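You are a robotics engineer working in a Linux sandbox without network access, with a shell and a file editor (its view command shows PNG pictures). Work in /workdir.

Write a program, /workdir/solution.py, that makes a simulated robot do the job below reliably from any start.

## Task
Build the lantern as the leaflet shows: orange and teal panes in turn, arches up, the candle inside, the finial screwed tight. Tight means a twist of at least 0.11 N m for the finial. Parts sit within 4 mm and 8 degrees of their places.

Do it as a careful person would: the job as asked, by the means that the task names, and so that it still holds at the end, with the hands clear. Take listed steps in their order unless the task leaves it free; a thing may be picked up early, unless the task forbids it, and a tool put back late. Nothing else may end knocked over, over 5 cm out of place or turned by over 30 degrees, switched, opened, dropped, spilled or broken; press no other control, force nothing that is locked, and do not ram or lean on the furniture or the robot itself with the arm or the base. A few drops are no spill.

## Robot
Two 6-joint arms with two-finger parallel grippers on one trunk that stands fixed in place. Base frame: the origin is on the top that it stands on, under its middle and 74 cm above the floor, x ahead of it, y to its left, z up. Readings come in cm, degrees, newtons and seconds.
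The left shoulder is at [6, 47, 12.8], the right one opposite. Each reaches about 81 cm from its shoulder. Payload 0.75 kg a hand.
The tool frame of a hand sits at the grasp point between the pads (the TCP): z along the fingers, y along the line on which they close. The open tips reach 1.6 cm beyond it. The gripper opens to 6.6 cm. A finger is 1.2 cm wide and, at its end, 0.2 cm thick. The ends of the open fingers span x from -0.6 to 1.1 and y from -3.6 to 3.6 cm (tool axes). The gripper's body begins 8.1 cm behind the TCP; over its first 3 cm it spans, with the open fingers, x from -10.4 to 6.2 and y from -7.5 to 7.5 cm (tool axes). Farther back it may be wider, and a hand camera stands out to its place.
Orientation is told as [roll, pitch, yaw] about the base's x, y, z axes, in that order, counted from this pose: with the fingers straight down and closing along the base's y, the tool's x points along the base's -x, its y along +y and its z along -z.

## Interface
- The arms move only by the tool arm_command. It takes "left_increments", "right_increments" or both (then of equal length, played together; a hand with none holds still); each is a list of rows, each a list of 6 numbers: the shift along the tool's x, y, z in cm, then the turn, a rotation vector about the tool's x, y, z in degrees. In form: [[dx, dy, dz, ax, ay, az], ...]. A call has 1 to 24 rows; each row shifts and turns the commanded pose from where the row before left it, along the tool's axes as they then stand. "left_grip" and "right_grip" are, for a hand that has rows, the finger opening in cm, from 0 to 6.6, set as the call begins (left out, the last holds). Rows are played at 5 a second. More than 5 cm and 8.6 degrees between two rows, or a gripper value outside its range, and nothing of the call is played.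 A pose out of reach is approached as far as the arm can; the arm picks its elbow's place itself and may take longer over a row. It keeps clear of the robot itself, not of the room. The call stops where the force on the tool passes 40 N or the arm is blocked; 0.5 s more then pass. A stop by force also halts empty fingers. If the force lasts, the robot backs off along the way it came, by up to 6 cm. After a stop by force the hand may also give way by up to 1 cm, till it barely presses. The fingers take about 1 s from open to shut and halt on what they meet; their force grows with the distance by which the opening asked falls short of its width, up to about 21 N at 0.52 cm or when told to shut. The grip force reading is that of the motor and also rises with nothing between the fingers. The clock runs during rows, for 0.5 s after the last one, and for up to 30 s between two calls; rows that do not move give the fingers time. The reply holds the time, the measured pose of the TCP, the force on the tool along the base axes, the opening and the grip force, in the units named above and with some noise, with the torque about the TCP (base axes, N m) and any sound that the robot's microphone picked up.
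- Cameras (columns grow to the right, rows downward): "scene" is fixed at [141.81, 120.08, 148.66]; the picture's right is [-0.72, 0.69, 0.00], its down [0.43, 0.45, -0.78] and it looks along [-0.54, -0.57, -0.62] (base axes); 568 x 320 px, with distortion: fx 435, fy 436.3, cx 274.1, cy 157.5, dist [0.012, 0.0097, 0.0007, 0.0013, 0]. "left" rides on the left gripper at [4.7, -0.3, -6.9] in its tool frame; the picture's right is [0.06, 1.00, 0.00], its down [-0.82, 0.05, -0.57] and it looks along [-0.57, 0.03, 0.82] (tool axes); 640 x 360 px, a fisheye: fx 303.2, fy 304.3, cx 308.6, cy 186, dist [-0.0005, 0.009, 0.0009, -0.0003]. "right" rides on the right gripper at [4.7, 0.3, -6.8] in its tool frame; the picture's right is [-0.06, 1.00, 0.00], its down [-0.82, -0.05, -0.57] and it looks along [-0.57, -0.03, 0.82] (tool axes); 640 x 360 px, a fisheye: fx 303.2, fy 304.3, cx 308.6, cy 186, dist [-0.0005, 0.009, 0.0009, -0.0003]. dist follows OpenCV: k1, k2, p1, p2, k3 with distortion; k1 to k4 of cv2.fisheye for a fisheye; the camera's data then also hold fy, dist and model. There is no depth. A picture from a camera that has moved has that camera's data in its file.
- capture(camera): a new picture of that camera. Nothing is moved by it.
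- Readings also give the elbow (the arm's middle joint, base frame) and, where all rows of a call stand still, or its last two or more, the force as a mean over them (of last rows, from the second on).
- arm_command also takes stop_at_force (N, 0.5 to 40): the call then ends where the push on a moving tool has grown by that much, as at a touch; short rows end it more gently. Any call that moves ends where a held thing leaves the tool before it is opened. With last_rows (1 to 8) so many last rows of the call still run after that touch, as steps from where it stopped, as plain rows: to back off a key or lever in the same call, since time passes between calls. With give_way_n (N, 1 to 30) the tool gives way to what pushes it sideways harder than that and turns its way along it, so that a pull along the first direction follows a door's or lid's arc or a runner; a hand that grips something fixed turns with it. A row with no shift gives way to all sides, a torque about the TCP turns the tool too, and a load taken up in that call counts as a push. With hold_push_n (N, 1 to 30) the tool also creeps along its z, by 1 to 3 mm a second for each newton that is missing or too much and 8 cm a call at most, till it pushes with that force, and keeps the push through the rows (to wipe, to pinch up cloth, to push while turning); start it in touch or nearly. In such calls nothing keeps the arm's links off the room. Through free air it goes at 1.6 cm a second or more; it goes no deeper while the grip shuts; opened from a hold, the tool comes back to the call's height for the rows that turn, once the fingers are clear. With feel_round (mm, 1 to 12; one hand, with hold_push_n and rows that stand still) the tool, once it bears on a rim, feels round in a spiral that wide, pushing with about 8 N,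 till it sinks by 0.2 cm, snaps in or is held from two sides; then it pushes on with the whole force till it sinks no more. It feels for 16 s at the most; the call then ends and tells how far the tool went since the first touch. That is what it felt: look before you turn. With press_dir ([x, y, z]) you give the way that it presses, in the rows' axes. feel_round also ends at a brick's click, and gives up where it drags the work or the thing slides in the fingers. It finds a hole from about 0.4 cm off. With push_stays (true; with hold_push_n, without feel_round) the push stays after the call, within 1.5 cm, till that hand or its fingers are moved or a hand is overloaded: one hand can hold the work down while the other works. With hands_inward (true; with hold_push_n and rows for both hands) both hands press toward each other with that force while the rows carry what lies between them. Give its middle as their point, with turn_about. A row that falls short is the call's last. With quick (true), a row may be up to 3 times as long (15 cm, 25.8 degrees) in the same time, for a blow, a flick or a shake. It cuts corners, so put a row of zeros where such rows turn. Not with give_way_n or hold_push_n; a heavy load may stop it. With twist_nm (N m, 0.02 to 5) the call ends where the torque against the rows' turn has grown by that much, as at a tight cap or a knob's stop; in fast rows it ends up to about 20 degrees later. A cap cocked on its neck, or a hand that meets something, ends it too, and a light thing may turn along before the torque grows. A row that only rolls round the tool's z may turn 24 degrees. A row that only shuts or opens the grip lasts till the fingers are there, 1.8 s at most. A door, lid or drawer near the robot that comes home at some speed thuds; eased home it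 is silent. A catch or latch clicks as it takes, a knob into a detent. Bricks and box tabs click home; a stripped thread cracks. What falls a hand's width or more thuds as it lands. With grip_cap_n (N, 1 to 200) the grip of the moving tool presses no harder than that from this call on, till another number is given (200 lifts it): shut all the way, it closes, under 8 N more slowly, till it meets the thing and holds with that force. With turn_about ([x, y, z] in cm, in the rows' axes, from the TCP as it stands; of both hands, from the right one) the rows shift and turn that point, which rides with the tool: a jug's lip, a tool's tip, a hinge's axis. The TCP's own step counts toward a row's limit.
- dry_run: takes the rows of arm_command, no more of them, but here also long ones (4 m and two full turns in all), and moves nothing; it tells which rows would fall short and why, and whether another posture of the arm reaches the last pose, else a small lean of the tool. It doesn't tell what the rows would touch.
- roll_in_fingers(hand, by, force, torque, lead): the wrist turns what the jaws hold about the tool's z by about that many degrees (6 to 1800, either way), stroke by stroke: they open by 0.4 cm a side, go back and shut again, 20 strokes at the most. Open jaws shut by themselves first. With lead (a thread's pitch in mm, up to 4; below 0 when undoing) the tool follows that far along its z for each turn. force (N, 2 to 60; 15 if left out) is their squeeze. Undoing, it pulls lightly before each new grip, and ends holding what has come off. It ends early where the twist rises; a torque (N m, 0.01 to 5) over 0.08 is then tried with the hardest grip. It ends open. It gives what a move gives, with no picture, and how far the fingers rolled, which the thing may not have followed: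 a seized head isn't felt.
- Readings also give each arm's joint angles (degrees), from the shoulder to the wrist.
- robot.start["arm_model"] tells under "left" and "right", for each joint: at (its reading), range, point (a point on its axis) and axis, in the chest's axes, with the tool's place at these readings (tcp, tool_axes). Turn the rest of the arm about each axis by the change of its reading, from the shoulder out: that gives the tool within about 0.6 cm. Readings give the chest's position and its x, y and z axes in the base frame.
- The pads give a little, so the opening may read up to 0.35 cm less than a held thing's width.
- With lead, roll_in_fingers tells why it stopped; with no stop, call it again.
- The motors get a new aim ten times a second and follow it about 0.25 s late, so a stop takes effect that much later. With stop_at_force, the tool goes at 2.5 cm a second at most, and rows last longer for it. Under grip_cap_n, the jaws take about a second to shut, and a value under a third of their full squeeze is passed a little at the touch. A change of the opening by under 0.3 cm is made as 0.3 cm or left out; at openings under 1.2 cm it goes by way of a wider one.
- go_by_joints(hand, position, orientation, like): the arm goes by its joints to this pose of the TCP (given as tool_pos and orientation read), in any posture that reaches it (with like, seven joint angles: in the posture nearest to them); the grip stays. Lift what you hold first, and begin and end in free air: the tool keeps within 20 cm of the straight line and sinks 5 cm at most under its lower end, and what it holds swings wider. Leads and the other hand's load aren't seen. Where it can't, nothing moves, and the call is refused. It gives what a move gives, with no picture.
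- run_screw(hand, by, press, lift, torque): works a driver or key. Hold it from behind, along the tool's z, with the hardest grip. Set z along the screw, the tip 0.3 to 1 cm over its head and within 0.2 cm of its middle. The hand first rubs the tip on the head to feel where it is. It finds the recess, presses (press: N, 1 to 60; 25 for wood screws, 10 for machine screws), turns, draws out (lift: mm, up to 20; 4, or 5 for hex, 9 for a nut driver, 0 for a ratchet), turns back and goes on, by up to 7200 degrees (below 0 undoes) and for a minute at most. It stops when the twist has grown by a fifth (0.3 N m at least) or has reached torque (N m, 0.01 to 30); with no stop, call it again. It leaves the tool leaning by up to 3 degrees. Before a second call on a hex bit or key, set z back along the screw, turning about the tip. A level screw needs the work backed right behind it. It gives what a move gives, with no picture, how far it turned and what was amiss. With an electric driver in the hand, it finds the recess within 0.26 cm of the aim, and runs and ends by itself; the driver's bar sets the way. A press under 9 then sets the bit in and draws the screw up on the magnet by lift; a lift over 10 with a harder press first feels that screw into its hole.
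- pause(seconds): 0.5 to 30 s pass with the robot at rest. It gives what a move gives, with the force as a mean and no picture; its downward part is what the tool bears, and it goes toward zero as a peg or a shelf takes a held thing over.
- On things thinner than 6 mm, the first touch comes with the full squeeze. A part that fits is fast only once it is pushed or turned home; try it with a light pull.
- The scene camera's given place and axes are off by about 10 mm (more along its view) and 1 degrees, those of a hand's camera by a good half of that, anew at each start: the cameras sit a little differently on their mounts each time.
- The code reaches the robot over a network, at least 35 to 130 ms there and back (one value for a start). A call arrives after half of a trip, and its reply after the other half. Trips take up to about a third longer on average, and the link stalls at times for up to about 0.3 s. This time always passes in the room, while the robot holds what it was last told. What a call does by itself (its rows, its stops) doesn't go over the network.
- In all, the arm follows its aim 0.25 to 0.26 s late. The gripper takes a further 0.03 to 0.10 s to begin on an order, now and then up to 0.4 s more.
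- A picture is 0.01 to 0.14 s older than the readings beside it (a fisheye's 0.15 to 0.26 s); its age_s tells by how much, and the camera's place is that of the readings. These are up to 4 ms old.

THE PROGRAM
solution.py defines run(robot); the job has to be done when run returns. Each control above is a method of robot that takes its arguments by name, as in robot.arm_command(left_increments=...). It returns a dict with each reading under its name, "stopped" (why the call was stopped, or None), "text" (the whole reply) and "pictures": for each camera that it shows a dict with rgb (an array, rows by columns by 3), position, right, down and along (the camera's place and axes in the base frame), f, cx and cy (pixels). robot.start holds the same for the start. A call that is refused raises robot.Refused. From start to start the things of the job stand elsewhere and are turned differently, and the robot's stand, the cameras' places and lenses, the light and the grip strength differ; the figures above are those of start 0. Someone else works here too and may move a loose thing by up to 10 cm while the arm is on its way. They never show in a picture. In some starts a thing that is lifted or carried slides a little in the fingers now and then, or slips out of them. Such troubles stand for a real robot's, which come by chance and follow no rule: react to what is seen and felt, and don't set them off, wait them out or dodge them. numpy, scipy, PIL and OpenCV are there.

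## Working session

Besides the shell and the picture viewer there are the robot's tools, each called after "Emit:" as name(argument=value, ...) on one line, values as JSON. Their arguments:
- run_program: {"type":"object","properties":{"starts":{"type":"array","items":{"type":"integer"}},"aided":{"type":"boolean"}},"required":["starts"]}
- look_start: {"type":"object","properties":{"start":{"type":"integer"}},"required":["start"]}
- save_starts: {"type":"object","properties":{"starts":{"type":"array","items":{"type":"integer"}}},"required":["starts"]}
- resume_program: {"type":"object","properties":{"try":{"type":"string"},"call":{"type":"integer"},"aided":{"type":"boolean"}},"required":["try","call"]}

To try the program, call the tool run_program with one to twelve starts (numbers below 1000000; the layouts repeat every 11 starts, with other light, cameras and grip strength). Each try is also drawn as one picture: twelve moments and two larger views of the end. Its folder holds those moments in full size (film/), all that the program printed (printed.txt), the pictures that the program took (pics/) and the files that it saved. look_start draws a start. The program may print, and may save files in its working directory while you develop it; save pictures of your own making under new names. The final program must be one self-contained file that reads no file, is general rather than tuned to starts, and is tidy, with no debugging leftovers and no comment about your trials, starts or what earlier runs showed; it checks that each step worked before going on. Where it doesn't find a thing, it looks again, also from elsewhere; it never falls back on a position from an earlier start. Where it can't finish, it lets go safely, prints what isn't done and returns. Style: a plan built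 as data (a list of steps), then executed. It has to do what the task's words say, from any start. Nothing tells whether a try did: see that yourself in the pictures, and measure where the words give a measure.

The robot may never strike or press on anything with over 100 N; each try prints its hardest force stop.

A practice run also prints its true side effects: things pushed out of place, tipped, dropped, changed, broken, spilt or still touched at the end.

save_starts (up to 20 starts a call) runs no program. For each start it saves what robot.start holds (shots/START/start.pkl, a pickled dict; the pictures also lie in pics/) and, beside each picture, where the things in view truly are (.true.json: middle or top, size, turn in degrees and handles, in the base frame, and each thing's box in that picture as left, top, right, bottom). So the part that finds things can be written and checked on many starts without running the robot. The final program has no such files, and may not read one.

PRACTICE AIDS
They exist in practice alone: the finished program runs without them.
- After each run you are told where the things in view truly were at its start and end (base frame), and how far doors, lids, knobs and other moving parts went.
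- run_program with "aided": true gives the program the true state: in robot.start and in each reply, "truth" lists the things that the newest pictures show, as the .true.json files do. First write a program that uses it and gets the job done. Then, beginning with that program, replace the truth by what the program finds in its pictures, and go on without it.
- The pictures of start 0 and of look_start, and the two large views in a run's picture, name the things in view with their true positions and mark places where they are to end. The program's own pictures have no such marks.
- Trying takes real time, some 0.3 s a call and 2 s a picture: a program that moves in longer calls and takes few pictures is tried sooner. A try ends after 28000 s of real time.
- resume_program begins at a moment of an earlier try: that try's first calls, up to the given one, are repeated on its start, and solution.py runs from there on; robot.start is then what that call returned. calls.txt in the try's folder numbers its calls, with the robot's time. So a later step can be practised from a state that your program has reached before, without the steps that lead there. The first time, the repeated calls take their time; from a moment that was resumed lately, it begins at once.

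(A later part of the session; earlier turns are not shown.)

```bash
cd /workdir && cat src/h_builder.py
```

```text
# ----------------------------------------------------------------------------
# The kinds of parts: how each is held and how deep it goes in
# ----------------------------------------------------------------------------

ANY_YAW = range(0, 360, 15)
ANY_PITCH = (0, 5, -5, 10, -10, 15, -15, 20, -20, 25, 30)
ASLANT = (40, 50)


@dataclass
class Kind:
    name: str
    shape: Shape
    height: float
    width: float                           # as the fingers read it
    depth: float                           # how deep it is put into its seat
    grip_height: float
    opening: float
    foot: float = 0.0                      # half the width of its foot
    tips: tuple = (0.0, 0.0)               # how far the fingertips go beside and beyond the grip height
    drop: float = 0.0                      # how high over its seat it is let go
    slide: float = 0.0                     # the allowance for its sliding down in the fingers
    yaws: tuple = ANY_YAW
    pitches: tuple = ANY_PITCH

    @property
    def hover(self):
        """This far above the grasp the fingers are clear."""
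        return self.height - self.grip_height + 1.5

    def grasp(self, yaw, pitch):
        """The pose of the fingertips in the part's frame."""
        beside, beyond = self.tips
        return hand_pose(0, 0, self.grip_height + beyond, yaw, pitch) @ shift(beside, 0, beyond)


CANDLE_KIND = Kind("candle", CANDLE, 7.8, 3.62, 1.47, 2.8, 5.6, foot=1.9, slide=2.5)
POST_KIND = Kind("post", POST, POST_HEIGHT, 1.67, 1.7, 8.8, 3.2, slide=2.5)
PANE_KIND = Kind("pane", PANE, PANE_HEIGHT, 0.18, 11.0, 7.2, 1.4, foot=2.8, tips=(0, 2.6), yaws=(0, 180), pitches=ANY_PITCH[:-1])
ROOF_KIND = Kind("roof", ROOF, 8.1, 2.9, 1.0, 5.9, 5.0, foot=6.5, pitches=ANY_PITCH[:6])
FINIAL_KIND = Kind("finial", FINIAL, 3.8, 2.55, 0.8, 0.35, 4.6, foot=1.3, tips=(FINGERTIP[0, 3], 0))

# A part that has fallen over: how it is held then, and the ways it may lie
CROSSWISE = dict(yaws=(0, 180), pitches=(-55, -65, -75, -85, -95, -105, 65, 75, 90, 105, 115))
FALLEN = {"post": (replace(POST_KIND, grip_height=8.5, tips=(0, 0.6), pitches=ASLANT),
                   [shift(z=0.88) @ turn(1, 90) @ upright(0, 0, -POST_HEIGHT / 2, roll) for roll in (0, 30, 60, 90)]),
          "pane": (replace(PANE_KIND, width=5.55, opening=6.6, grip_height=9.7, tips=(0, 0), depth=8.8, drop=2.2,
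                           yaws=(90, 270), pitches=ASLANT),
                   [shift(z=0.135) @ turn(0, 90) @ shift(z=-PANE_HEIGHT / 2)]),
          "candle": (replace(CANDLE_KIND, grip_height=2.2, tips=(0, 0.7), opening=6.2, **CROSSWISE),
                     [shift(z=1.9) @ turn(1, 90) @ shift(z=-2.75)]),
          "finial": (replace(FINIAL_KIND, grip_height=0.2, tips=(0, 0.55), **CROSSWISE),
                     [shift(z=height) @ turn(1, tilt) @ shift(z=-0.7) for height, tilt in ((1.25, 90), (1.46, 110))])}


class Load:
    """A part in a hand: its kind, its pose in the hand, and where it was taken from."""

    def __init__(self, kind, held, thing, key, origin):
        self.kind, self.held, self.thing, self.key, self.origin = kind, held, thing, key, origin

    def returned(self):
        self.thing.restore(self.key, self.kind.shape, self.origin)


# ----------------------------------------------------------------------------
# The workbench: what stands where, and looking for it
# ----------------------------------------------------------------------------

POST_TOP = SOCKETS[0][2, 3] + POST_HEIGHT
LOOKOUTS = [[(10, 26, 90), (14, 24, 135), (18, 21, 180), (30, 24, 180), (30, 6, 180)],   # x, out to the side, yaw
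            [(22, 24, 90), (8, 20, 150), (25, 28, 50), (20, 20, 0), (24, 10, 120)]]
AROUND_BASE = [(140, 4, 17), (140, 2, 10), (70, 5, 17), (70, 2, 10), (0, 2, 10), (0, 4, 17)]   # yaw, set back, height
FOUND = 0.55                               # the share of its edges that shows a thing is there
SEEN = 0.45                                # the same where it is known to be near


class Bench:
    def __init__(self, robot):
        self.robot = robot
        self.arms = [Arm(robot, "left"), Arm(robot, "right")]
        self.base = Thing("base", BASE, 60)
        self.block = Thing("post block", BLOCK, 360, enumerate((POST, seat) for seat in BLOCK_SEATS))
        self.rack = Thing("pane rack", RACK, 180, enumerate((PANE, seat) for seat in RACK_SEATS))
        self.roof = Thing("roof", ROOF, 60)
        self.finial = Thing("finial", FINIAL, 0)
        self.candle = Thing("candle", CANDLE, 0)
        self.loose = [self.rack, self.block, self.roof, self.finial, self.candle]
        self.fallen = Thing("fallen part", Shape(), 360)
        self.things = [self.base, *self.loose, self.fallen, Thing("mast", MAST, 0, pose=np.eye(4))]
        self.colours = {}                  # of the panes in the rack
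        self.tallest = POST_TOP

    def look(self, arm):
        return View(self.robot.capture(camera=arm.side)["pictures"][arm.side], arm)

    def solids(self, but=None, key=None, grow=0.0):
        """The solids of everything on the table, but for one thing or one of its parts."""
        return [s for thing in self.things if thing is not but or key is not None
                for s in thing.solids(grow, without=[key] * (thing is but))]

    def other(self, arm):
        return self.arms[arm is self.arms[0]]

    def make_way(self, arm):
        other = self.other(arm)
        if np.linalg.norm((other.pose - self.rest(other))[:3, 3]) > 3:
            self.park(other)

    def clearance(self, arm):
        """The height at which a hand, with what it holds, passes over everything."""
        return self.tallest + 2 + (arm.load.kind.grip_height + arm.load.kind.slide if arm.load else 0)

    def go(self, arm, T, **options):
        """Take the hand, with what it holds, over everything to a pose."""
        self.make_way(arm)
        arm.travel(T, self.clearance(arm), **options)

    @staticmethod
    def rest(arm):
        return hand_pose(27, -30 * arm.sign, 26, -10 * arm.sign)

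    def park(self, arm):
        arm.travel(self.rest(arm), self.clearance(arm))

    def arm_for(self, thing):
        return self.arms[int(thing.pose[1, 3] < 0)]

    def look_round(self, arm, lookouts):
        views = []
        for x, y, yaw in lookouts:
            self.go(arm, hand_pose(x, -arm.sign * y, 27, arm.sign * yaw, 15), still=1)
            views.append(self.look(arm))
        return views

    def locate(self, thing, views):
        """Search some views for a thing. Gives the share of its edges that were found, or 0 if it is not there."""
        results = []
        for arm in self.arms:
            own = [view for view in views if view.arm is arm]
            sides = sorted((-46 * arm.sign, (14 if thing is self.base else 3) * arm.sign))
            if own:
                results.append(find(thing, own, (-8, sides[0]), (40, sides[1]), self.solids(thing)))
        share, fits = max(results, key=lambda result: result[0])
        if share > FOUND:
            thing.pose = level(max((fit for _, fit in fits), key=lambda fit: fit.count).pose)
        note("  locate", thing.name, round(share, 2), None if thing.pose is None else thing.pose[:2, 3])
        return share * (share > FOUND)

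    def seek(self, thing, rounds=LOOKOUTS):
        """Look for a thing from more and more places till it is found."""
        arms = self.arms if thing.pose is None or thing.pose[1, 3] > 0 else self.arms[::-1]
        for lookouts in rounds:
            for arm in arms:
                if not (arm.load and arm.load.kind is ROOF_KIND) and self.locate(thing, self.look_round(arm, lookouts)):
                    return
        raise Trouble("the %s is not to be seen" % thing.name)

    def sight(self, view, thing, blockers=(), yaw=4):
        """Set a thing's pose by a near view; tells whether it is still about where it was."""
        blockers = self.solids(thing, grow=0.1) + list(blockers)
        sigma = [1, 1, 0.5, 0.7, 0.7, 3 if thing.symmetry else 0]
        shape = thing.shape()
        fit = fit_pose([view], shape, thing.pose, sigma, blockers, prior=level(thing.pose))
        if fit.share < 0.75 or np.linalg.norm(fit.pose[:3, 3] - thing.pose[:3, 3]) > 0.15 or thing is self.fallen:
            offsets = changes((1.8, 0.15), (1.8, 0.15), (0.6, 0.3), yaw=(yaw * bool(thing.symmetry), 2))
            for end in (0, 180) if thing is self.fallen else (0,):
                wide = search_pose([view], shape, level(thing.pose) @ turn(2, end), offsets, sigma, blockers)
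                fit = max(fit, wide, key=Fit.merit)
        note("  sight", thing.name, round(fit.share, 2), fit.count, to_vector(inverse(thing.pose) @ fit.pose))
        found = fit.count > 25 and fit.share > (SEEN if fit.count > 150 else FOUND)
        if found:
            thing.pose = fit.pose
        return found

    def right_there(self, view, thing):
        """Tell whether a near view shows a thing just where the hand is going; if it is gone, look for it."""
        expected = thing.pose
        if not self.sight(view, thing):
            self.seek(thing)
            return False
        return np.linalg.norm((thing.pose - expected)[:2]) < 0.7

    def circle_base(self, arm, sightings):
        """Look at the base from all round, for the calibration."""
        for yaw, back, height in AROUND_BASE:
            for attempt in range(3):
                x, y, _ = self.base.pose[:3, 3] - polar(back, yaw * arm.sign)
                self.go(arm, hand_pose(x, y, height, yaw * arm.sign), still=1)
                view = self.look(arm)
                fit = search_pose([view], BASE, self.base.pose, changes((2.5, 0.25), (2.5, 0.25), (1, 0.5), yaw=(4, 2)),
                                  [2, 2, 2, 4, 4, 4], blur=2.5)
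                if fit.share > FOUND:
                    sightings[-1].append((view, fit))
                    break
                self.seek(self.base)
                sightings.append([])

    def survey(self):
        """Calibrate both arms and find everything."""
        views, sightings = [], [[]]
        for arm in sorted(self.arms, key=lambda a: -abs(a.pose[1, 3])):
            self.park(arm)
        for arm in self.arms:
            own = self.look_round(arm, LOOKOUTS[0])
            calibrate_eye(arm, own)
            if not self.locate(self.base, own[-1:]):
                self.seek(self.base)
            self.circle_base(arm, sightings)
            views += own
        self.base.pose = calibrate_joints(sightings)
        for view in views:
            view.locate()
        for arm in self.arms:
            arm.room = room_beside(arm, [view for view in views if view.arm is arm])
        note("  room", [arm.room for arm in self.arms])
        for thing in [thing for thing in self.loose if not self.locate(thing, views)]:
            self.seek(thing, LOOKOUTS[::-1])
        self.sort_panes([view for view in views if view.arm is self.arm_for(self.rack)])

    def sort_panes(self, views):
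        """Tell the three orange panes from the three teal ones."""
        seen = tints(views, self.rack)
        if len(seen) < 5:
            seen.update(tints(self.look_round(self.arm_for(self.rack), LOOKOUTS[1]), self.rack))
        if len(seen) < 5:
            raise Trouble("the colours of the panes are not to be seen")
        middle = (min(seen.values()) + max(seen.values())) / 2
        order = sorted(self.rack.parts, key=lambda key: seen.get(key, middle))
        self.colours = dict(zip(order, ["orange"] * 3 + ["teal"] * 3))


# ----------------------------------------------------------------------------
# Taking parts and putting them in
# ----------------------------------------------------------------------------

HOVER = 0.8                                # a part is brought at least this high over the mouth of its seat
PADS = shift(z=-0.8)                       # where a part swings in the fingers
SLIDES = changes(x=(0.45, 0.15), z=(2.2, 0.1), pitch=(12, 1)) - [0, 0, 1, 0, 0, 0]
VIEWPOINTS = grid(np.arange(15, 140, 10), [26, 30, 34, 38], [20, 30, 40])   # bearing, distance, elevation
NUDGES = [(0, 0), *(polar(0.08 * np.sqrt(k), 137.5 * k)[:2] for k in range(15))]   # a spiral round the mouth


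class Hands(Bench):
    def grasps(self, arm, thing, key, kind, seats, pitches):
        """The ways to hold a part both where it is and on one of the seats, the least awkward first."""
        part = thing.pose_of(key)
        points, obstacles = hand_points(kind.opening), Obstacles(self.solids(thing, key))
        near = [other.top() for other in self.things[:-1] if other.pose is not None and other is not self.base
                and np.linalg.norm(other.pose[:2, 3] - part[:2, 3]) < 22]
        rise = np.array([0, 0.5, 1]) * max(max(near, default=0) + 1 - part[2, 3], kind.hover)
        queue = sorted(((pitch / 8) ** 2, "take", yaw, pitch, 0) for pitch in pitches for yaw in kind.yaws)
        while queue and queue[0][0] < np.inf:
            cost, stage, yaw, pitch, k = heapq.heappop(queue)
            grasp = kind.grasp(yaw, pitch)
            if stage == "take":
                heapq.heappush(queue, (cost + awkwardness(arm, part @ grasp, rise, points, obstacles), "put", yaw, pitch, 0))
            elif stage == "put":
                costs = [awkwardness(arm, self.base.pose @ seat @ grasp, (0, kind.depth + HOVER), points, obstacles)
                         + 200 * (1 - seat[2, 2]) for seat in seats]
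                heapq.heappush(queue, (cost + min(costs), "done", yaw, pitch, np.argmin(costs)))
            else:
                note("  grasp", round(cost, 1), pitch, yaw)
                yield grasp, seats[k]

    def best_grasp(self, arm, thing, key, kind, seats, pitches):
        """The best grasp, with its seat, that the robot's own body leaves room for."""
        self.make_way(arm)
        for grasp, seat in self.grasps(arm, thing, key, kind, seats, pitches):
            if arm.gets_to(shift(z=-0.4) @ thing.pose_of(key) @ grasp, self.tallest + 2):
                return grasp, seat
        return None, None

    def choose_grasp(self, arm, thing, key, kind, seats, pitches=None):
        """A grasp and its seat; the arm leans out further only for a pane that cannot be had otherwise."""
        room = arm.room
        for arm.room in np.arange(room, (MOST_ROOM if thing is self.rack else room) + 0.1, 1.5):
            grasp, seat = self.best_grasp(arm, thing, key, kind, seats, pitches or kind.pitches)
            if grasp is not None:
                return grasp, seat
        arm.room = room
        raise Trouble("there is no way to reach the %s" % kind.name)

    def see_part(self, view, thing, key, kind):
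        """The pose of a part that stands in a holder."""
        if key is None:
            return thing.pose
        offsets = changes(yaw=(60 * (kind.shape is POST), 6))
        blockers = self.solids(thing, key, 0.05)
        sigma = [0.03, 0.1, 0.02, 1, 0.1, 2] if kind.shape is PANE else [0.1, 0.1, 0.05, 1, 1, 4]
        fit = search_pose([view], kind.shape, thing.pose_of(key), offsets, sigma, blockers)
< truncated lines 292-307 >
...:
                thing.parts[key] = kind.shape, thing.parts[key][1] @ turn(2, twist)
                continue
            if np.linalg.norm((above @ part @ grasp - arm.pose)[:2, 3]) > 0.3:
                arm.settle(above @ part @ grasp, across=0.15, along=0.6, tries=2)
            if arm.lower(part @ grasp, 0.1) and abs(arm.grip(0) - kind.width) < 0.4:
                note("  width", arm.width, to_vector(inverse(part @ grasp) @ arm.pose))
                slack = to_vector(grasp @ inverse(arm.pose) @ part)
                held = inverse(grasp) @ from_vector(slack * ([1, 0, 1, 0, 1, 0] if kind.shape is PANE else 1))
                arm.load = Load(kind, held, thing, key, part)
                thing.remove(key)
                return arm, seat
            note("  MISSED", arm.width, to_vector(inverse(part @ grasp) @ arm.pose))
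            self.let_go(arm, kind)
        raise Trouble("the %s could not be taken" % kind.name)

    def let_go(self, arm, kind):
        """Open the fingers and rise clear of the part."""
        arm.load = None
        arm.relax()
        arm.grip(kind.opening)
        arm.move(arm.raised(arm.pose, arm.pose[2, 3] + kind.hover), still=1)

    def put_back(self, arm):
        """Return the part in the hand to where it was taken from."""
        load = arm.load
        T = load.origin @ inverse(load.held)
        self.go(arm, shift(z=3) @ T)
        arm.settle(shift(z=2.1) @ T, load.held[:3, 3], tries=5)
        arm.move(T, pace=0.6, still=1)
        self.let_go(arm, load.kind)
        load.returned()

    def face(self, arm, target, worth, avoid=()):
        """Send an empty hand to the free place of most worth from which its camera sees a target from the side."""
        points, obstacles, ways = hand_points(6.6), Obstacles([*self.solids(), *STANDS, *avoid]), []
        for bearing, distance, elevation in VIEWPOINTS * [-arm.sign, 1, 1]:
            eye = target + distance * polar(np.cos(np.radians(elevation)), bearing, np.sin(np.radians(elevation)))
            T = hand_pose(0, 0, 0, bearing + 180, elevation - 55)
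            T = shift(*eye - (T @ arm.eye)[:3, 3]) @ T
            if awkwardness(arm, T, (0,), points, obstacles) < 2.5:
                ways.append((worth(eye) / distance, T))
        for _, T in sorted(ways, key=lambda way: -way[0]):
            if arm.gets_to(T, self.clearance(arm)):
                arm.travel(T, self.clearance(arm), still=1, grip=6.6)
                arm.watching = None
                note("  watch", round(_ * 100, 2), T[:3, 3].round(), len(ways))
                return
        raise Trouble("there is no side view of the lantern")

    def watch(self, arm, seat):
        """Send the other hand to where it has a good side view of the part over its seat."""
        load, hand = arm.load, self.hovering(arm, seat)
        way = arm.route(hand, self.clearance(arm)) + arm.route(self.rest(arm), self.tallest + 2, self.carrying(arm, seat, 0))
        blockers = self.solids() + moved_solids(hand, finger_shape(arm.width).solids)
        part = apply(hand @ load.held, load.kind.shape.lines[::5, :3])
        target = apply(self.base.pose, [*seat[:2, 3] / 2, np.clip(seat[2, 3] + load.kind.depth, 8, 17)])
        self.face(self.other(arm), target,
                  lambda eye: (1 - hidden(part, eye, blockers).mean()) * min(abs(unit(eye - target) @ hand[:3, 1]), 0.7),
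                  [moved_solids(arm.pose_at(q), [HAND_HULL], 2.5)[0] for q in way])

    def anchor(self, view, blockers, guess=None, yaw=0):
        """Place a view so that it shows the lantern where the bench has it. Gives the lantern as it was seen."""
        shape, blockers = self.base.shape(), self.solids(self.base, grow=0.1) + blockers
        sigma, offsets = [1, 1, 0.5, 0.5, 0.5, 2], changes((1.2, 0.15), (1.2, 0.15), (0.6, 0.15), yaw=(yaw, 3))
        fit = fit_pose([view], shape, self.base.pose if guess is None else guess, sigma, blockers, prior=self.base.pose)
        if guess is None or fit.share < 0.6:
            fit = max(fit, search_pose([view], shape, self.base.pose, offsets, sigma, blockers, keep=1), key=Fit.merit)
        note("  anchor", round(fit.share, 2), fit.count, to_vector(inverse(self.base.pose) @ fit.pose))
        view.locate(self.base.pose @ inverse(fit.pose))
        return fit

    def both_views(self, arm, kind, part):
        """A picture by the working hand, which sets the lantern's pose, and one by the watching hand.

        Gives none if the lantern is not where it was. A part at the given pose hides some of it.
        """
        other, own, blockers = self.other(arm), self.look(arm), moved_solids(part, kind.shape.solids, 0.2)
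        seen = kind is ROOF_KIND or self.sight(own, self.base, blockers)
        side, before = self.look(other), other.watching
        fit = self.anchor(side, blockers + moved_solids(np.eye(4), own.fingers, 0.1), before)
        other.watching = fit.pose
        unmoved = before is not None and np.linalg.norm((fit.pose - before)[:2, 3]) < 0.2
        return [own, side] if (seen or unmoved) and fit.share > SEEN else []

    def see_load(self, arm):
        """Measure the lantern and the part in the hand, which may have slid or swung between the pads.

        Gives the share of the part's edges that were found.
        """
        load = arm.load
        views = self.both_views(arm, load.kind, arm.pose @ load.held)
        if not views:
            return 0.0
        pivot = PADS @ turn(1, np.degrees(np.arctan2(load.held[0, 2], load.held[2, 2])))
        shape, T = Shape().add(load.kind.shape, inverse(pivot) @ load.held), arm.pose @ pivot
        blockers, sigma = self.solids() + views[0].fingers, [0.3, 0.05, 0.3, 0.5, 2, 1 if load.kind.shape is PANE else 3]
        near = fit_pose(views, shape, T, sigma, blockers)
        fit = max(near, search_pose(views, shape, T, SLIDES, sigma, blockers), key=lambda f: f.merit() * (1.06 if f is near else 1))
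        note("  held", round(fit.share, 2), fit.count, to_vector(inverse(T) @ fit.pose), "near %.2f" % near.share)
        vdebug(views, shape, T, fit, blockers)
        if fit.share > SEEN:
            load.held = inverse(arm.pose) @ fit.pose @ inverse(pivot) @ load.held
        return fit.share

    def offset(self, arm, seat):
        """How far the part in the hand is from its seat."""
        return to_vector(inverse(self.base.pose @ seat) @ arm.pose @ arm.load.held)

    def carrying(self, arm, seat, height):
        """The pose of the hand that has its part this high over a seat."""
        return self.base.pose @ seat @ shift(z=height) @ inverse(arm.load.held)

    def hovering(self, arm, seat, higher=0.0):
        T = self.carrying(arm, seat, arm.load.kind.depth + HOVER)
        return arm.raised(T, T[2, 3] + 0.6 + higher)

    def line_up(self, arm, seat, nudge, first):
        """Bring the part just over the mouth of its seat, by sight."""
        load, depth = arm.load, arm.load.kind.depth
        for attempt in range(3):
            if first or attempt:
                self.watch(arm, seat)
                arm.travel(self.hovering(arm, seat, load.kind.slide), self.clearance(arm), still=1)
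                if load.kind.slide and self.see_load(arm) > SEEN:
                    arm.move(self.hovering(arm, seat), pace=1.2, still=1)
            if self.see_load(arm) > SEEN:
                break
            self.seek(self.base)
            if not self.base.parts:
                raise Trouble("the base has to be set anew")
        else:
            raise Trouble("the lantern or the %s is not to be seen" % load.kind.name)
        note("  hover", self.offset(arm, seat))
        arm.settle(self.carrying(arm, seat @ shift(*nudge), depth + 0.35), load.held[:3, 3], 0.055, 0.25, 5)
        note("  settled", self.offset(arm, seat))

    def sink(self, arm, seat, height):
        """Lower the part gently towards a height over its seat; tells whether it got about there."""
        for extra in (0.0, 0.45):
            arm.move(self.carrying(arm, seat, height - extra), pace=0.5 + 0.2 * abs(self.offset(arm, seat)[2] - height), learn=0)
            note("  sink", round(height, 2), self.offset(arm, seat), arm.reply["stopped"] or "")
            if self.offset(arm, seat)[2] < height + 0.25:
                return True
        return False

    def height_left(self, arm, seat):
        """Look from the side at how high over its seat the highest point of the part's foot is."""
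        if self.see_load(arm) < SEEN - 0.1:
            return np.inf
        miss = self.offset(arm, seat)
        note("  left", miss)
        return miss[2] + arm.load.kind.foot * np.radians(np.hypot(*miss[3:5]))

    def insert(self, arm, seat):
        """Put the part in the hand into its seat: try the mouth lightly, and go on only if it enters."""
        depth = arm.load.kind.depth
        for count, nudge in enumerate(NUDGES):
            self.line_up(arm, seat, nudge, count == 0)
            aim = seat @ shift(*nudge)
            if self.sink(arm, aim, depth - 0.6) and self.height_left(arm, seat) < depth - 0.2:
                all(self.sink(arm, aim, height) for height in np.linspace(depth - 0.6, 0, int(depth / 3) + 2)[1:])
                if self.height_left(arm, seat) < 0.45 + 0.1 * depth:
                    return
            arm.move(self.hovering(arm, seat), pace=1.2, still=1)
        raise Trouble("the %s does not go into its place" % arm.load.kind.name)

    def sits(self, views, kind, seat):
        """Tell whether these views show a part on a seat."""
        T, blockers = self.base.pose @ seat, self.solids(grow=0.03) + views[0].fingers
        fit = search_pose(views, kind.shape, T, changes(z=(1.5, 0.1)), [0.1, 0.1, 0.3, 1, 1, 3], blockers)
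        miss = to_vector(inverse(T) @ fit.pose)
        note("  check", round(fit.share, 2), fit.count, miss)
        vdebug(views, kind.shape, T, fit, blockers)
        return fit.share > 0.5 and fit.count > 35 and np.abs(miss[:3]).max() < 0.4

    def side_view(self, arm, shape, T, bearing):
        """A picture from about that bearing which shows much of a shape at the pose T, and the lantern."""
        target = (apply(T, shape.lines[:, :3].mean(0)) + apply(self.base.pose, [0, 0, 8])) / 2
        wanted, blockers = polar(0.94, -bearing * arm.sign, 0.34), self.solids()

        def worth(eye):
            shown = ~hidden(apply(T, shape.edges(apply(inverse(T), eye))[:, :3]), eye, blockers)
            return shown.sum() * (2 - np.linalg.norm(unit(eye - target) - wanted)) ** 2

        self.make_way(arm)
        self.face(arm, target, worth, moved_solids(T, shape.solids))
        return self.look(arm)

    def check(self, arm, kind, seat):
        """Tell whether a part that was let go sits on its seat; in doubt, look from more places."""
        part = self.base.pose @ seat
        views = self.both_views(arm, kind, part)
        if views and (self.sits(views, kind, seat) or self.sits(views[1:], kind, seat)):
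            return True
        for bearing, arm in product((40, 110), self.arms):
            view = self.side_view(arm, kind.shape, part, bearing)
            if self.anchor(view, moved_solids(part, kind.shape.solids, 0.2)).share > SEEN and self.sits([view], kind, seat):
                return True
        return False

    def add(self, thing, key, kind, name, seats):
        """Take a part, put it on one of the seats of the lantern and check it."""
        if self.fallen.parts:
            thing, key, kind = self.fallen, 0, FALLEN[kind.name][0]
        arm, release = self.fetch(thing, key, kind, [seat @ shift(z=kind.drop) for seat in seats])
        load, seat = arm.load, release @ shift(z=-kind.drop)
        with suppress(Dropped):
            self.insert(arm, release)
        self.let_go(arm, kind)
        if not self.check(arm, kind, seat):
            raise Dropped(load)
        self.base.parts[name] = kind.shape, seat
        self.park(arm)

    def set_aside(self, thing, key, kind, leans=(0,)):
        """Set a part down in a free spot within easy reach, leaning as little as can be. Gives its new pose."""
        arm = self.arm_for(thing)
        spots = grid(np.arange(2, 31), -arm.sign * np.arange(12, 42), [1.0])
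        spots = spots[np.hypot(*(spots - arm.shoulder)[:, :2].T) > 27]
        room = np.minimum(Obstacles(self.solids(thing)).gaps(spots), 6)
        x, y, _ = spots[np.argmax(room + 0.4 * np.minimum(np.linalg.norm(spots - self.base.pose[:3, 3], axis=1), 23))]
        places = [inverse(self.base.pose) @ upright(x, y, kind.foot * np.sin(np.radians(lean)), yaw) @ turn(1, lean)
                  for yaw in range(0, 360, 30) for lean in leans]
        arm, place = self.fetch(thing, key, kind, places)
        T = self.carrying(arm, place, 0)
        note("  aside", x, y, to_vector(self.base.pose @ place)[2:], tilt_of(place).round(), tilt_of(T @ DOWN).round())
        self.go(arm, shift(z=2) @ T)
        arm.settle(shift(z=0.7) @ T, across=0.5, tries=3)
        arm.move(shift(z=-0.1) @ T, pace=0.3, learn=0, stop_at_force=8)
        note("  down", to_vector(inverse(T) @ arm.pose), (arm.pose - T)[2, 3].round(2))
        pose = level(arm.pose @ arm.load.held)
        self.let_go(arm, kind)
        return pose

    def shown_by(self, views, load):
        """Tell whether some views show a dropped part: in its holder, or standing or lying on the table."""
        shape, name = load.kind.shape, load.kind.name
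        if load.thing in (self.block, self.rack) and confirm(views, shape, load.origin, 120, self.solids(grow=0.05), 0.5)[0] > 0.65:
            load.returned()
            return True
        guesses = [Thing(name, Shape(), 360, {0: (shape, way)}) for way in (FALLEN[name][1] if name in FALLEN else ())]
        guesses += [thing for thing in self.loose if thing.name == name]
        shares = [self.locate(thing, views) for thing in guesses]
        best = guesses[np.argmax(shares)]
        if max(shares) and best not in self.loose:
            self.fallen.pose, self.fallen.parts, guesses[-1].pose = best.pose, best.parts, None
        return max(shares) > 0

    def track_down(self, load):
        for lookouts in LOOKOUTS:
            for arm in self.arms if load.origin[1, 3] > 0 else self.arms[::-1]:
                if self.shown_by(self.look_round(arm, lookouts), load):
                    return
        raise Trouble("the %s is not seen in its place, nor where it can be taken from" % load.kind.name)

    def recover(self, load):
        """Find a dropped part. A candle or finial that lies on its side is tipped back onto its foot."""
        for attempt in range(5):
            self.track_down(load)
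            if not self.fallen.parts or load.kind.shape not in (CANDLE, FINIAL):
                return
            with suppress(Dropped):
                self.set_aside(self.fallen, 0, FALLEN[load.kind.name][0], leans=(10, 20, 30, 40, 60, 90))
        raise Trouble("the %s cannot be stood up" % load.kind.name)
```

```bash
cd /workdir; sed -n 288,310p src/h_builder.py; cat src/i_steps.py
```

```text
        offsets = changes(yaw=(60 * (kind.shape is POST), 6))
        blockers = self.solids(thing, key, 0.05)
        sigma = [0.03, 0.1, 0.02, 1, 0.1, 2] if kind.shape is PANE else [0.1, 0.1, 0.05, 1, 1, 4]
        fit = search_pose([view], kind.shape, thing.pose_of(key), offsets, sigma, blockers)
        note("  part", round(fit.share, 2), fit.count, to_vector(inverse(thing.pose_of(key)) @ fit.pose))
        return fit.pose

    def fetch(self, thing, key, kind, seats, pitches=None):
        """Take a part. Gives the arm that holds it and the seat that suits the grasp."""
        for attempt in range(7):
            arm = self.arm_for(thing)
            grasp, seat = self.choose_grasp(arm, thing, key, kind, seats, pitches)
            above = shift(z=kind.hover)
            self.go(arm, above @ thing.pose_of(key) @ grasp, still=1, grip=kind.opening)
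            view = self.look(arm)
            if not self.right_there(view, thing):
                continue
            part = self.see_part(view, thing, key, kind)
            twist = yaw_of(inverse(thing.pose_of(key)) @ part)
            if abs(twist) > 12:
                thing.parts[key] = kind.shape, thing.parts[key][1] @ turn(2, twist)
                continue
            if np.linalg.norm((above @ part @ grasp - arm.pose)[:2, 3]) > 0.3:
# ----------------------------------------------------------------------------
# The steps of the leaflet
# ----------------------------------------------------------------------------

LEAST_SWING = 8                            # the base cannot be turned by less
ROOF_SEAT = 12.6
FINIAL_SEATS = [upright(0, 0, ROOF_SEAT + COLLAR_TOP, yaw) for yaw in range(0, 360, 30)]
STROKE = 150                               # the last joint turns this far either way
TIGHT = 0.17                               # N m over the wrist's own friction
PERCHES = [shift(z=1.0), *(from_vector([0, 0, 0.45, *polar(4.5, way)]) for way in range(0, 360, 45))]


def perched(error):
    """Whether a roof that is so far from its seat has ridden up onto the posts."""
    return error[2, 3] > 0.55 or error[2, 2] < np.cos(np.radians(2.3))


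class Builder(Hands):
    def base_goal(self, gain):
        """Where the base should stand for each arm to reach its seats; None if that gains too little."""
        others = Obstacles([s for thing in self.things[1:] for s in thing.solids(without=thing.parts)])
        rim = outline(hexagon(9, 0.5), 2.0, 0.01)[:, :3]
        panes, posts = (self.arm_for(thing).shoulder * [1, 1, 0] for thing in (self.rack, self.block))
        now, moves, turns = self.base.pose, grid(span(6, 0.5), span(12, 0.5), [0.0]), span(27, 3)
        centres, costs = now[:3, 3] * [1, 1, 0] + moves, []
        towards = np.degrees(np.arctan2(*(panes - centres).T[1::-1]))
        for angle in turns:
            yaw = yaw_of(now) + angle
            aslant = np.radians(30 - np.abs(wrap(yaw - towards, 60)))    # the farthest pane; a slant lets the hand lean
            farthest = np.linalg.norm(panes - centres, axis=1) + 5.6 * (np.cos(aslant) - np.sin(aslant))
            gaps = others.gaps((centres[:, None] + apply(turn(2, yaw), rim)).reshape(-1, 3)).reshape(len(moves), -1).min(1)
            costs.append(2 * np.maximum(farthest - 49.7, 0) ** 2 + 9 * np.maximum(17 - centres[:, 0], 0) ** 2
                         + 2 * np.maximum(np.linalg.norm(posts - centres, axis=1) - 49.7, 0) ** 2
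                         + 25 * np.maximum(1.4 - gaps, 0) ** 2 + 0.03 * np.sum(moves ** 2, 1) + 0.4 * np.sqrt(abs(angle)))
        i, unturned = np.argmin(np.min(costs, axis=1)), len(turns) // 2
        i = i if abs(turns[i]) > LEAST_SWING else unturned
        j, stay = np.argmin(costs[i]), costs[unturned][len(moves) // 2]
        note("  goal", moves[j], turns[i], round(costs[i][j], 1), round(stay, 1))
        return shift(*moves[j]) @ now @ turn(2, turns[i]) if stay > costs[i][j] + gain else None

    def base_handle(self, arm, goal):
        """A grasp on the base, its width, and the move that it makes: the ring slides it, a socket swings it round."""
        now = self.base.pose
        angle = yaw_of(inverse(now) @ goal)
        ring = hand_pose(0, 0, 1.3, 60 * arm.sign - yaw_of(now)), 4.74, inverse(now) @ goal @ turn(2, -angle)
        points, obstacles, ways = hand_points(4.2), Obstacles(self.solids(self.base)), [(100, *ring)]
        for k, yaw in grid(np.arange(6), [-90, 90]) if abs(angle) > LEAST_SWING else ():
            grasp, pivot = turn(2, 60 * k) @ hand_pose(SOCKET_RADIUS, 0, 1.3, yaw), turn(2, 60 * k) @ shift(-4.9)
            move = pivot @ turn(2, angle) @ inverse(pivot)
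            cost = sum(awkwardness(arm, T @ grasp, (0, 7), points, obstacles) for T in (now, now @ move))
            ways.append((cost + 3 * np.linalg.norm((now @ move - goal)[:2, 3]), grasp, 2.16, move))
        return min(ways, key=lambda way: way[0])[1:]

    def over_base(self, arm, grasp, opening):
        """Bring the open hand down over a grasp on the base, by sight; tells whether the base is right under it."""
        self.go(arm, shift(z=7) @ self.base.pose @ grasp, still=1, grip=opening)
        if not self.right_there(self.look(arm), self.base):
            return False
        arm.move(shift(z=3) @ self.base.pose @ grasp, pace=1.5, still=1)
        return self.right_there(self.look(arm), self.base)

    def set_base(self):
        """Slide the base to where both arms reach it."""
        for attempt in range(8):
            goal = self.base_goal(1.5 + attempt)
            if goal is None:
                return
            arm = self.arm_for(self.base)
            grasp, width, move = self.base_handle(arm, goal)
            if not self.over_base(arm, grasp, width + 1.5):
                continue
            if arm.lower(self.base.pose @ grasp, 0.25, 2) and abs(arm.grip(0) - width) < 0.4:
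                grasp = inverse(self.base.pose) @ arm.pose
                target = self.base.pose @ move @ grasp
                for _ in range(3):
                    arm.move(target, pace=1.0)
                    if np.linalg.norm((target - arm.pose)[:2, 3]) < 0.4:
                        break
                self.base.pose = level(arm.pose @ inverse(grasp))
                note("  slid", _, to_vector(inverse(target) @ arm.pose))
            arm.relax()
            arm.grip(width + 1.5)
            arm.move(shift(z=7) @ arm.pose, still=1)
            if not self.sight(self.look(arm), self.base, yaw=12):
                self.seek(self.base)

    def add_candle(self):
        self.set_base()
        self.add(self.candle, None, CANDLE_KIND, "candle", [upright(0, 0, 0.8, yaw) for yaw in range(0, 360, 30)])

    def add_post(self):
        """The next post goes into the free socket farthest from the arm, so that none is in the way later."""
        shoulder = self.arm_for(self.block).shoulder
        socket = max((k for k in range(6) if ("post", k) not in self.base.parts),
                     key=lambda k: np.linalg.norm((self.base.pose @ SOCKETS[k])[:3, 3] - shoulder))
        key = max(self.block.parts, key=lambda k: np.linalg.norm(self.block.pose_of(k)[:3, 3] - shoulder), default=None)
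        self.add(self.block, key, POST_KIND, ("post", socket), [SOCKETS[socket] @ turn(2, 120 * k) for k in range(3)])

    def add_pane(self, colour):
        """Orange panes go into the even slots, teal ones into the odd."""
        slot = next(k for k in range(colour == "teal", 6, 2) if ("pane", k) not in self.base.parts)
        key = min((k for k in self.rack.parts if self.colours[k] == colour),
                  key=lambda k: abs(self.rack.pose_of(k)[1, 3]), default=None)
        self.add(self.rack, key, PANE_KIND, ("pane", slot), [SLOTS[slot], SLOTS[slot] @ turn(2, 180)])

    def add_roof(self):
        """The roof hides the lantern from the hand that holds it, so the empty hand looks first."""
        seats = [upright(0, 0, ROOF_SEAT, 60 * k) for k in range(6)]
        for attempt in range(3):
            arm = self.arm_for(self.roof)
            grasp, seat = self.choose_grasp(arm, self.roof, None, ROOF_KIND, seats)
            self.go(arm, self.base.pose @ seat @ shift(z=ROOF_KIND.depth + HOVER + 0.3) @ grasp, still=1, grip=ROOF_KIND.opening)
            if self.sight(self.look(arm), self.base):
                break
            self.seek(self.base)
        self.add(self.roof, None, ROOF_KIND, "roof", seats)
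        self.tallest = ROOF_SEAT + ROOF_KIND.height

    def wound_back(self, arm, height, held):
        """The pose of the hand over the stud with its last joint at the start of a stroke."""
        poses = [self.base.pose @ FINIAL_SEATS[0] @ upright(0, 0, height, yaw) @ inverse(held) for yaw in range(0, 360, 4)]
        angles = [np.inf if q is None else arm.sign * q[5] for q in map(arm.joints_for, poses)]
        return poses[np.argmin(np.abs(np.array(angles) + STROKE))]

    def set_on_stud(self, arm, seat):
        for count, nudge in enumerate(NUDGES):
            self.line_up(arm, seat, nudge, count == 0)
            self.sink(arm, seat @ shift(*nudge), 0.5)
            self.see_load(arm)
            miss = self.offset(arm, seat)
            note("  on stud", miss)
            if np.hypot(*miss[:2]) < 0.15 and miss[2] < 0.85 and np.hypot(*miss[3:5]) < 3.5:
                return
            arm.move(self.hovering(arm, seat), pace=1.2, still=1)
        raise Trouble("the finial does not go onto its stud")

    def add_finial(self):
        """The finial has to be taken from straight above; where it cannot be, it is first moved aside."""
        if self.best_grasp(self.arm_for(self.finial), self.finial, None, FINIAL_KIND, FINIAL_SEATS, [0])[0] is None:
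            self.finial.pose = self.set_aside(self.finial, None, FINIAL_KIND)
        arm, _ = self.fetch(self.finial, None, FINIAL_KIND, FINIAL_SEATS, [0])
        load, seat = arm.load, inverse(self.base.pose) @ self.wound_back(arm, 0, arm.load.held) @ arm.load.held
        self.set_on_stud(arm, seat)
        arm.load, self.tallest = None, seat[2, 3] + FINIAL_KIND.height + 0.6
        tight = self.screw(arm)
        self.let_go(arm, FINIAL_KIND)
        if not tight:
            raise Dropped(load)
        self.roof.pose, self.roof.parts = self.base.pose_of("roof"), {"finial": (FINIAL, shift(z=COLLAR_TOP))}
        self.base.remove("roof")
        self.park(arm)

    def stroke(self, arm, idle):
        """One clockwise stroke, in small steps while the twist is up. Tells whether the finial got tight."""
        while arm.angle < STROKE - 1:
            free = arm.spin(min(arm.angle + 75, STROKE), 3.5, twist_nm=0.07)
            if free and (len(idle) < 4 or arm.twist < np.median(idle) + 0.065):
                idle.append(arm.twist)
                continue
            note("  rises", np.round(np.median(idle or [0]), 2), arm.q[5].round(1), arm.twist, "S" * bool(arm.reply["stopped"]))
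            twists = [0.0] * 5
            while arm.angle < STROKE + 15 and (len(twists) < 14 or np.mean(twists[-6:]) > 0.045):
                arm.spin(arm.angle + 0.8)
                twists.append(arm.twist - np.median(idle or [0.06]))
                note("   ", arm.q[5].round(1), arm.twist)
                if np.mean(twists[-6:]) > TIGHT or twists[-1] > TIGHT + 0.12:
                    return True
        return False

    def screw(self, arm):
        """Turn the finial stroke by stroke. Tells whether it got tight."""
        idle, held = [], inverse(FINIAL_KIND.grasp(0, 0))
        for stroke in range(16):
            if self.stroke(arm, idle):
                note("  tight", stroke, arm.angle.round())
                return True
            arm.relax()
            arm.grip(3.8)
            arm.spin(-STROKE)
            arm.settle(self.wound_back(arm, max(0.5 - 0.06 * stroke, 0.15), held), across=0.1, along=0.2, tries=4)
            if abs(arm.grip(0) - FINIAL_KIND.width) > 0.25:
                break
            note("  stroke", stroke, arm.width)
        return False

    def see_roof(self, view, seat):
        """How far a side view shows the roof from its seat, and how much to trust that in each direction."""
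        if self.anchor(view, [], yaw=6).share < 0.5:
            self.seek(self.base)
            raise Trouble("the lantern is not where it was")
        shape, sigma = self.roof.shape(), [0.4, 0.4, 0.3, 1, 1, 6]
        seated = search_pose([view], shape, seat, changes((0.6, 0.15), (0.6, 0.15), (0.3, 0.15), yaw=(24, 2)), sigma, keep=3)
        offsets = changes((0.9, 0.15), (0.9, 0.15), (0.3, 0.3), yaw=(30, 3))
        fit = max(seated, *(search_pose([view], shape, seat @ perch, offsets, sigma, keep=1) for perch in PERCHES),
                  key=lambda f: f.merit() * (1.25 if f is seated else 1))
        note("  roof", round(fit.share, 2), fit.count, to_vector(inverse(seat) @ fit.pose))
        vdebug([view], shape, seat, fit, [])
        if fit.share < 0.35:
            raise Trouble("the roof is not seen on the posts")
        along = np.r_[unit(apply(inverse(seat), view.eye)[:2]), np.zeros(4)]
        return to_vector(inverse(seat) @ fit.pose), np.eye(6) - 0.9 * np.outer(along, along)

    def roof_error(self):
        """Look from both sides at the roof against the rest of the lantern. Gives its pose in the frame of its seat."""
        seat, sightings = self.base.pose @ shift(z=ROOF_SEAT), []
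        for arm in self.arms:
            best = polar(0.94, -55 * arm.sign, 0.34)
            self.face(arm, seat[:3, 3], lambda eye: 2 - np.linalg.norm(unit(eye - seat[:3, 3]) - best))
            sightings.append(self.see_roof(self.look(arm), seat))
        error = from_vector(np.linalg.solve(sum(trust for _, trust in sightings), sum(trust @ miss for miss, trust in sightings)))
        note("  error", to_vector(error), perched(error))
        error = error if perched(error) else level(error)
        self.roof.pose = seat @ error
        return error

    def shift_roof(self, error):
        """Take the roof by its collar and move it on the posts; if it has ridden up, put it on anew."""
        arm = self.arm_for(self.base)
        grasp = ROOF_KIND.grasp(60 * arm.sign - yaw_of(self.roof.pose), 0)
        self.go(arm, arm.raised(self.roof.pose @ grasp, self.tallest + 1.5), still=1, grip=ROOF_KIND.opening)
        fit = search_pose([self.look(arm)], self.roof.shape(), self.roof.pose, changes((1, 0.15), (1, 0.15), yaw=(8, 2)),
                          [0.5, 0.5, 0.3, 0.7, 0.7, 5])
        note("  top", round(fit.share, 2), fit.count, to_vector(inverse(self.roof.pose) @ fit.pose))
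        if fit.share > FOUND:
            gripped = arm.lower(fit.pose @ grasp, 0.07, 4) and abs(arm.grip(0) - ROOF_KIND.width) < 0.2
            seat = fit.pose @ inverse(error)
            if gripped and perched(error):
                arm.load = Load(ROOF_KIND, inverse(arm.pose) @ fit.pose, self.roof, None, fit.pose)
                self.base.pose, self.roof.pose = level(seat), None
                with suppress(Dropped):
                    self.insert(arm, shift(z=ROOF_SEAT))
                self.roof.pose = self.base.pose @ shift(z=ROOF_SEAT)
            elif gripped:
                arm.settle(shift(z=0.1) @ seat @ grasp, across=0.06, along=0.3, tries=4)
                note("  shifted", to_vector(inverse(seat @ grasp) @ arm.pose))
            self.let_go(arm, ROOF_KIND)
        self.park(arm)

    def straighten_roof(self):
        """Tightening may turn, shift or lift the roof on the posts; set it back."""
        for tries_left in (3, 2, 1, 0):
            error, slack = self.roof_error(), not tries_left
            if not perched(error) and np.hypot(*error[:2, 3]) < 0.2 + 0.1 * slack and abs(yaw_of(error)) < 3 + 3 * slack:
                return
            self.shift_roof(error)
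        raise Trouble("the roof does not sit straight")

    def check_finial(self):
        self.roof.parts = {}
        if not self.check(self.arms[0], FINIAL_KIND, FINIAL_SEATS[0]):
            raise Trouble("the finial is not seen on the roof")

    def clear_hands(self):
        for arm in self.arms:
            self.park(arm)

    def empty_hands(self):
        for arm in self.arms:
            if arm.load:
                self.put_back(arm)
            elif arm.reply[arm.side + "_grip_force"] > 10:
                arm.relax()
                arm.grip(min(arm.width + 1.2, 6.6))

    def perform(self, step, arguments):
        """Do a step; if it fails, get its part back onto the table and try again."""
        for tries_left in (3, 2, 1, 0):
            try:
                return step(self, *arguments)
            except Trouble as trouble:
                note("  TROUBLE", trouble)
                if not tries_left or isinstance(trouble, Blocked):
                    raise
                self.empty_hands()
                if isinstance(trouble, Dropped):
                    self.recover(trouble.load)

    def give_up(self):
        """Let go safely, and take the hands away."""
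        for action in (self.empty_hands, self.clear_hands):
            with suppress(Trouble, self.robot.Refused):
                action()


PLAN = [("look round", Builder.survey, ()),
        ("set the base", Builder.set_base, ()),
        ("the candle", Builder.add_candle, ()),
        *[("post %d" % n, Builder.add_post, ()) for n in range(1, 7)],
        *[("%s pane %d" % (colour, n), Builder.add_pane, (colour,)) for colour in ("orange", "teal") for n in (1, 2, 3)],
        ("the roof", Builder.add_roof, ()),
        ("the finial", Builder.add_finial, ()),
        ("straighten the roof", Builder.straighten_roof, ()),
        ("check the finial", Builder.check_finial, ()),
        ("clear the hands", Builder.clear_hands, ())]


def run(robot):
    builder = Builder(robot)
    for done, (_, step, arguments) in enumerate(PLAN):
        try:
            builder.perform(step, arguments)
        except (Trouble, robot.Refused) as trouble:
            builder.give_up()
            print("Stopped: %s. Not done: %s." % (trouble, ", ".join(name for name, _, _ in PLAN[done:])))
            return
    print("The lantern is built.")
```

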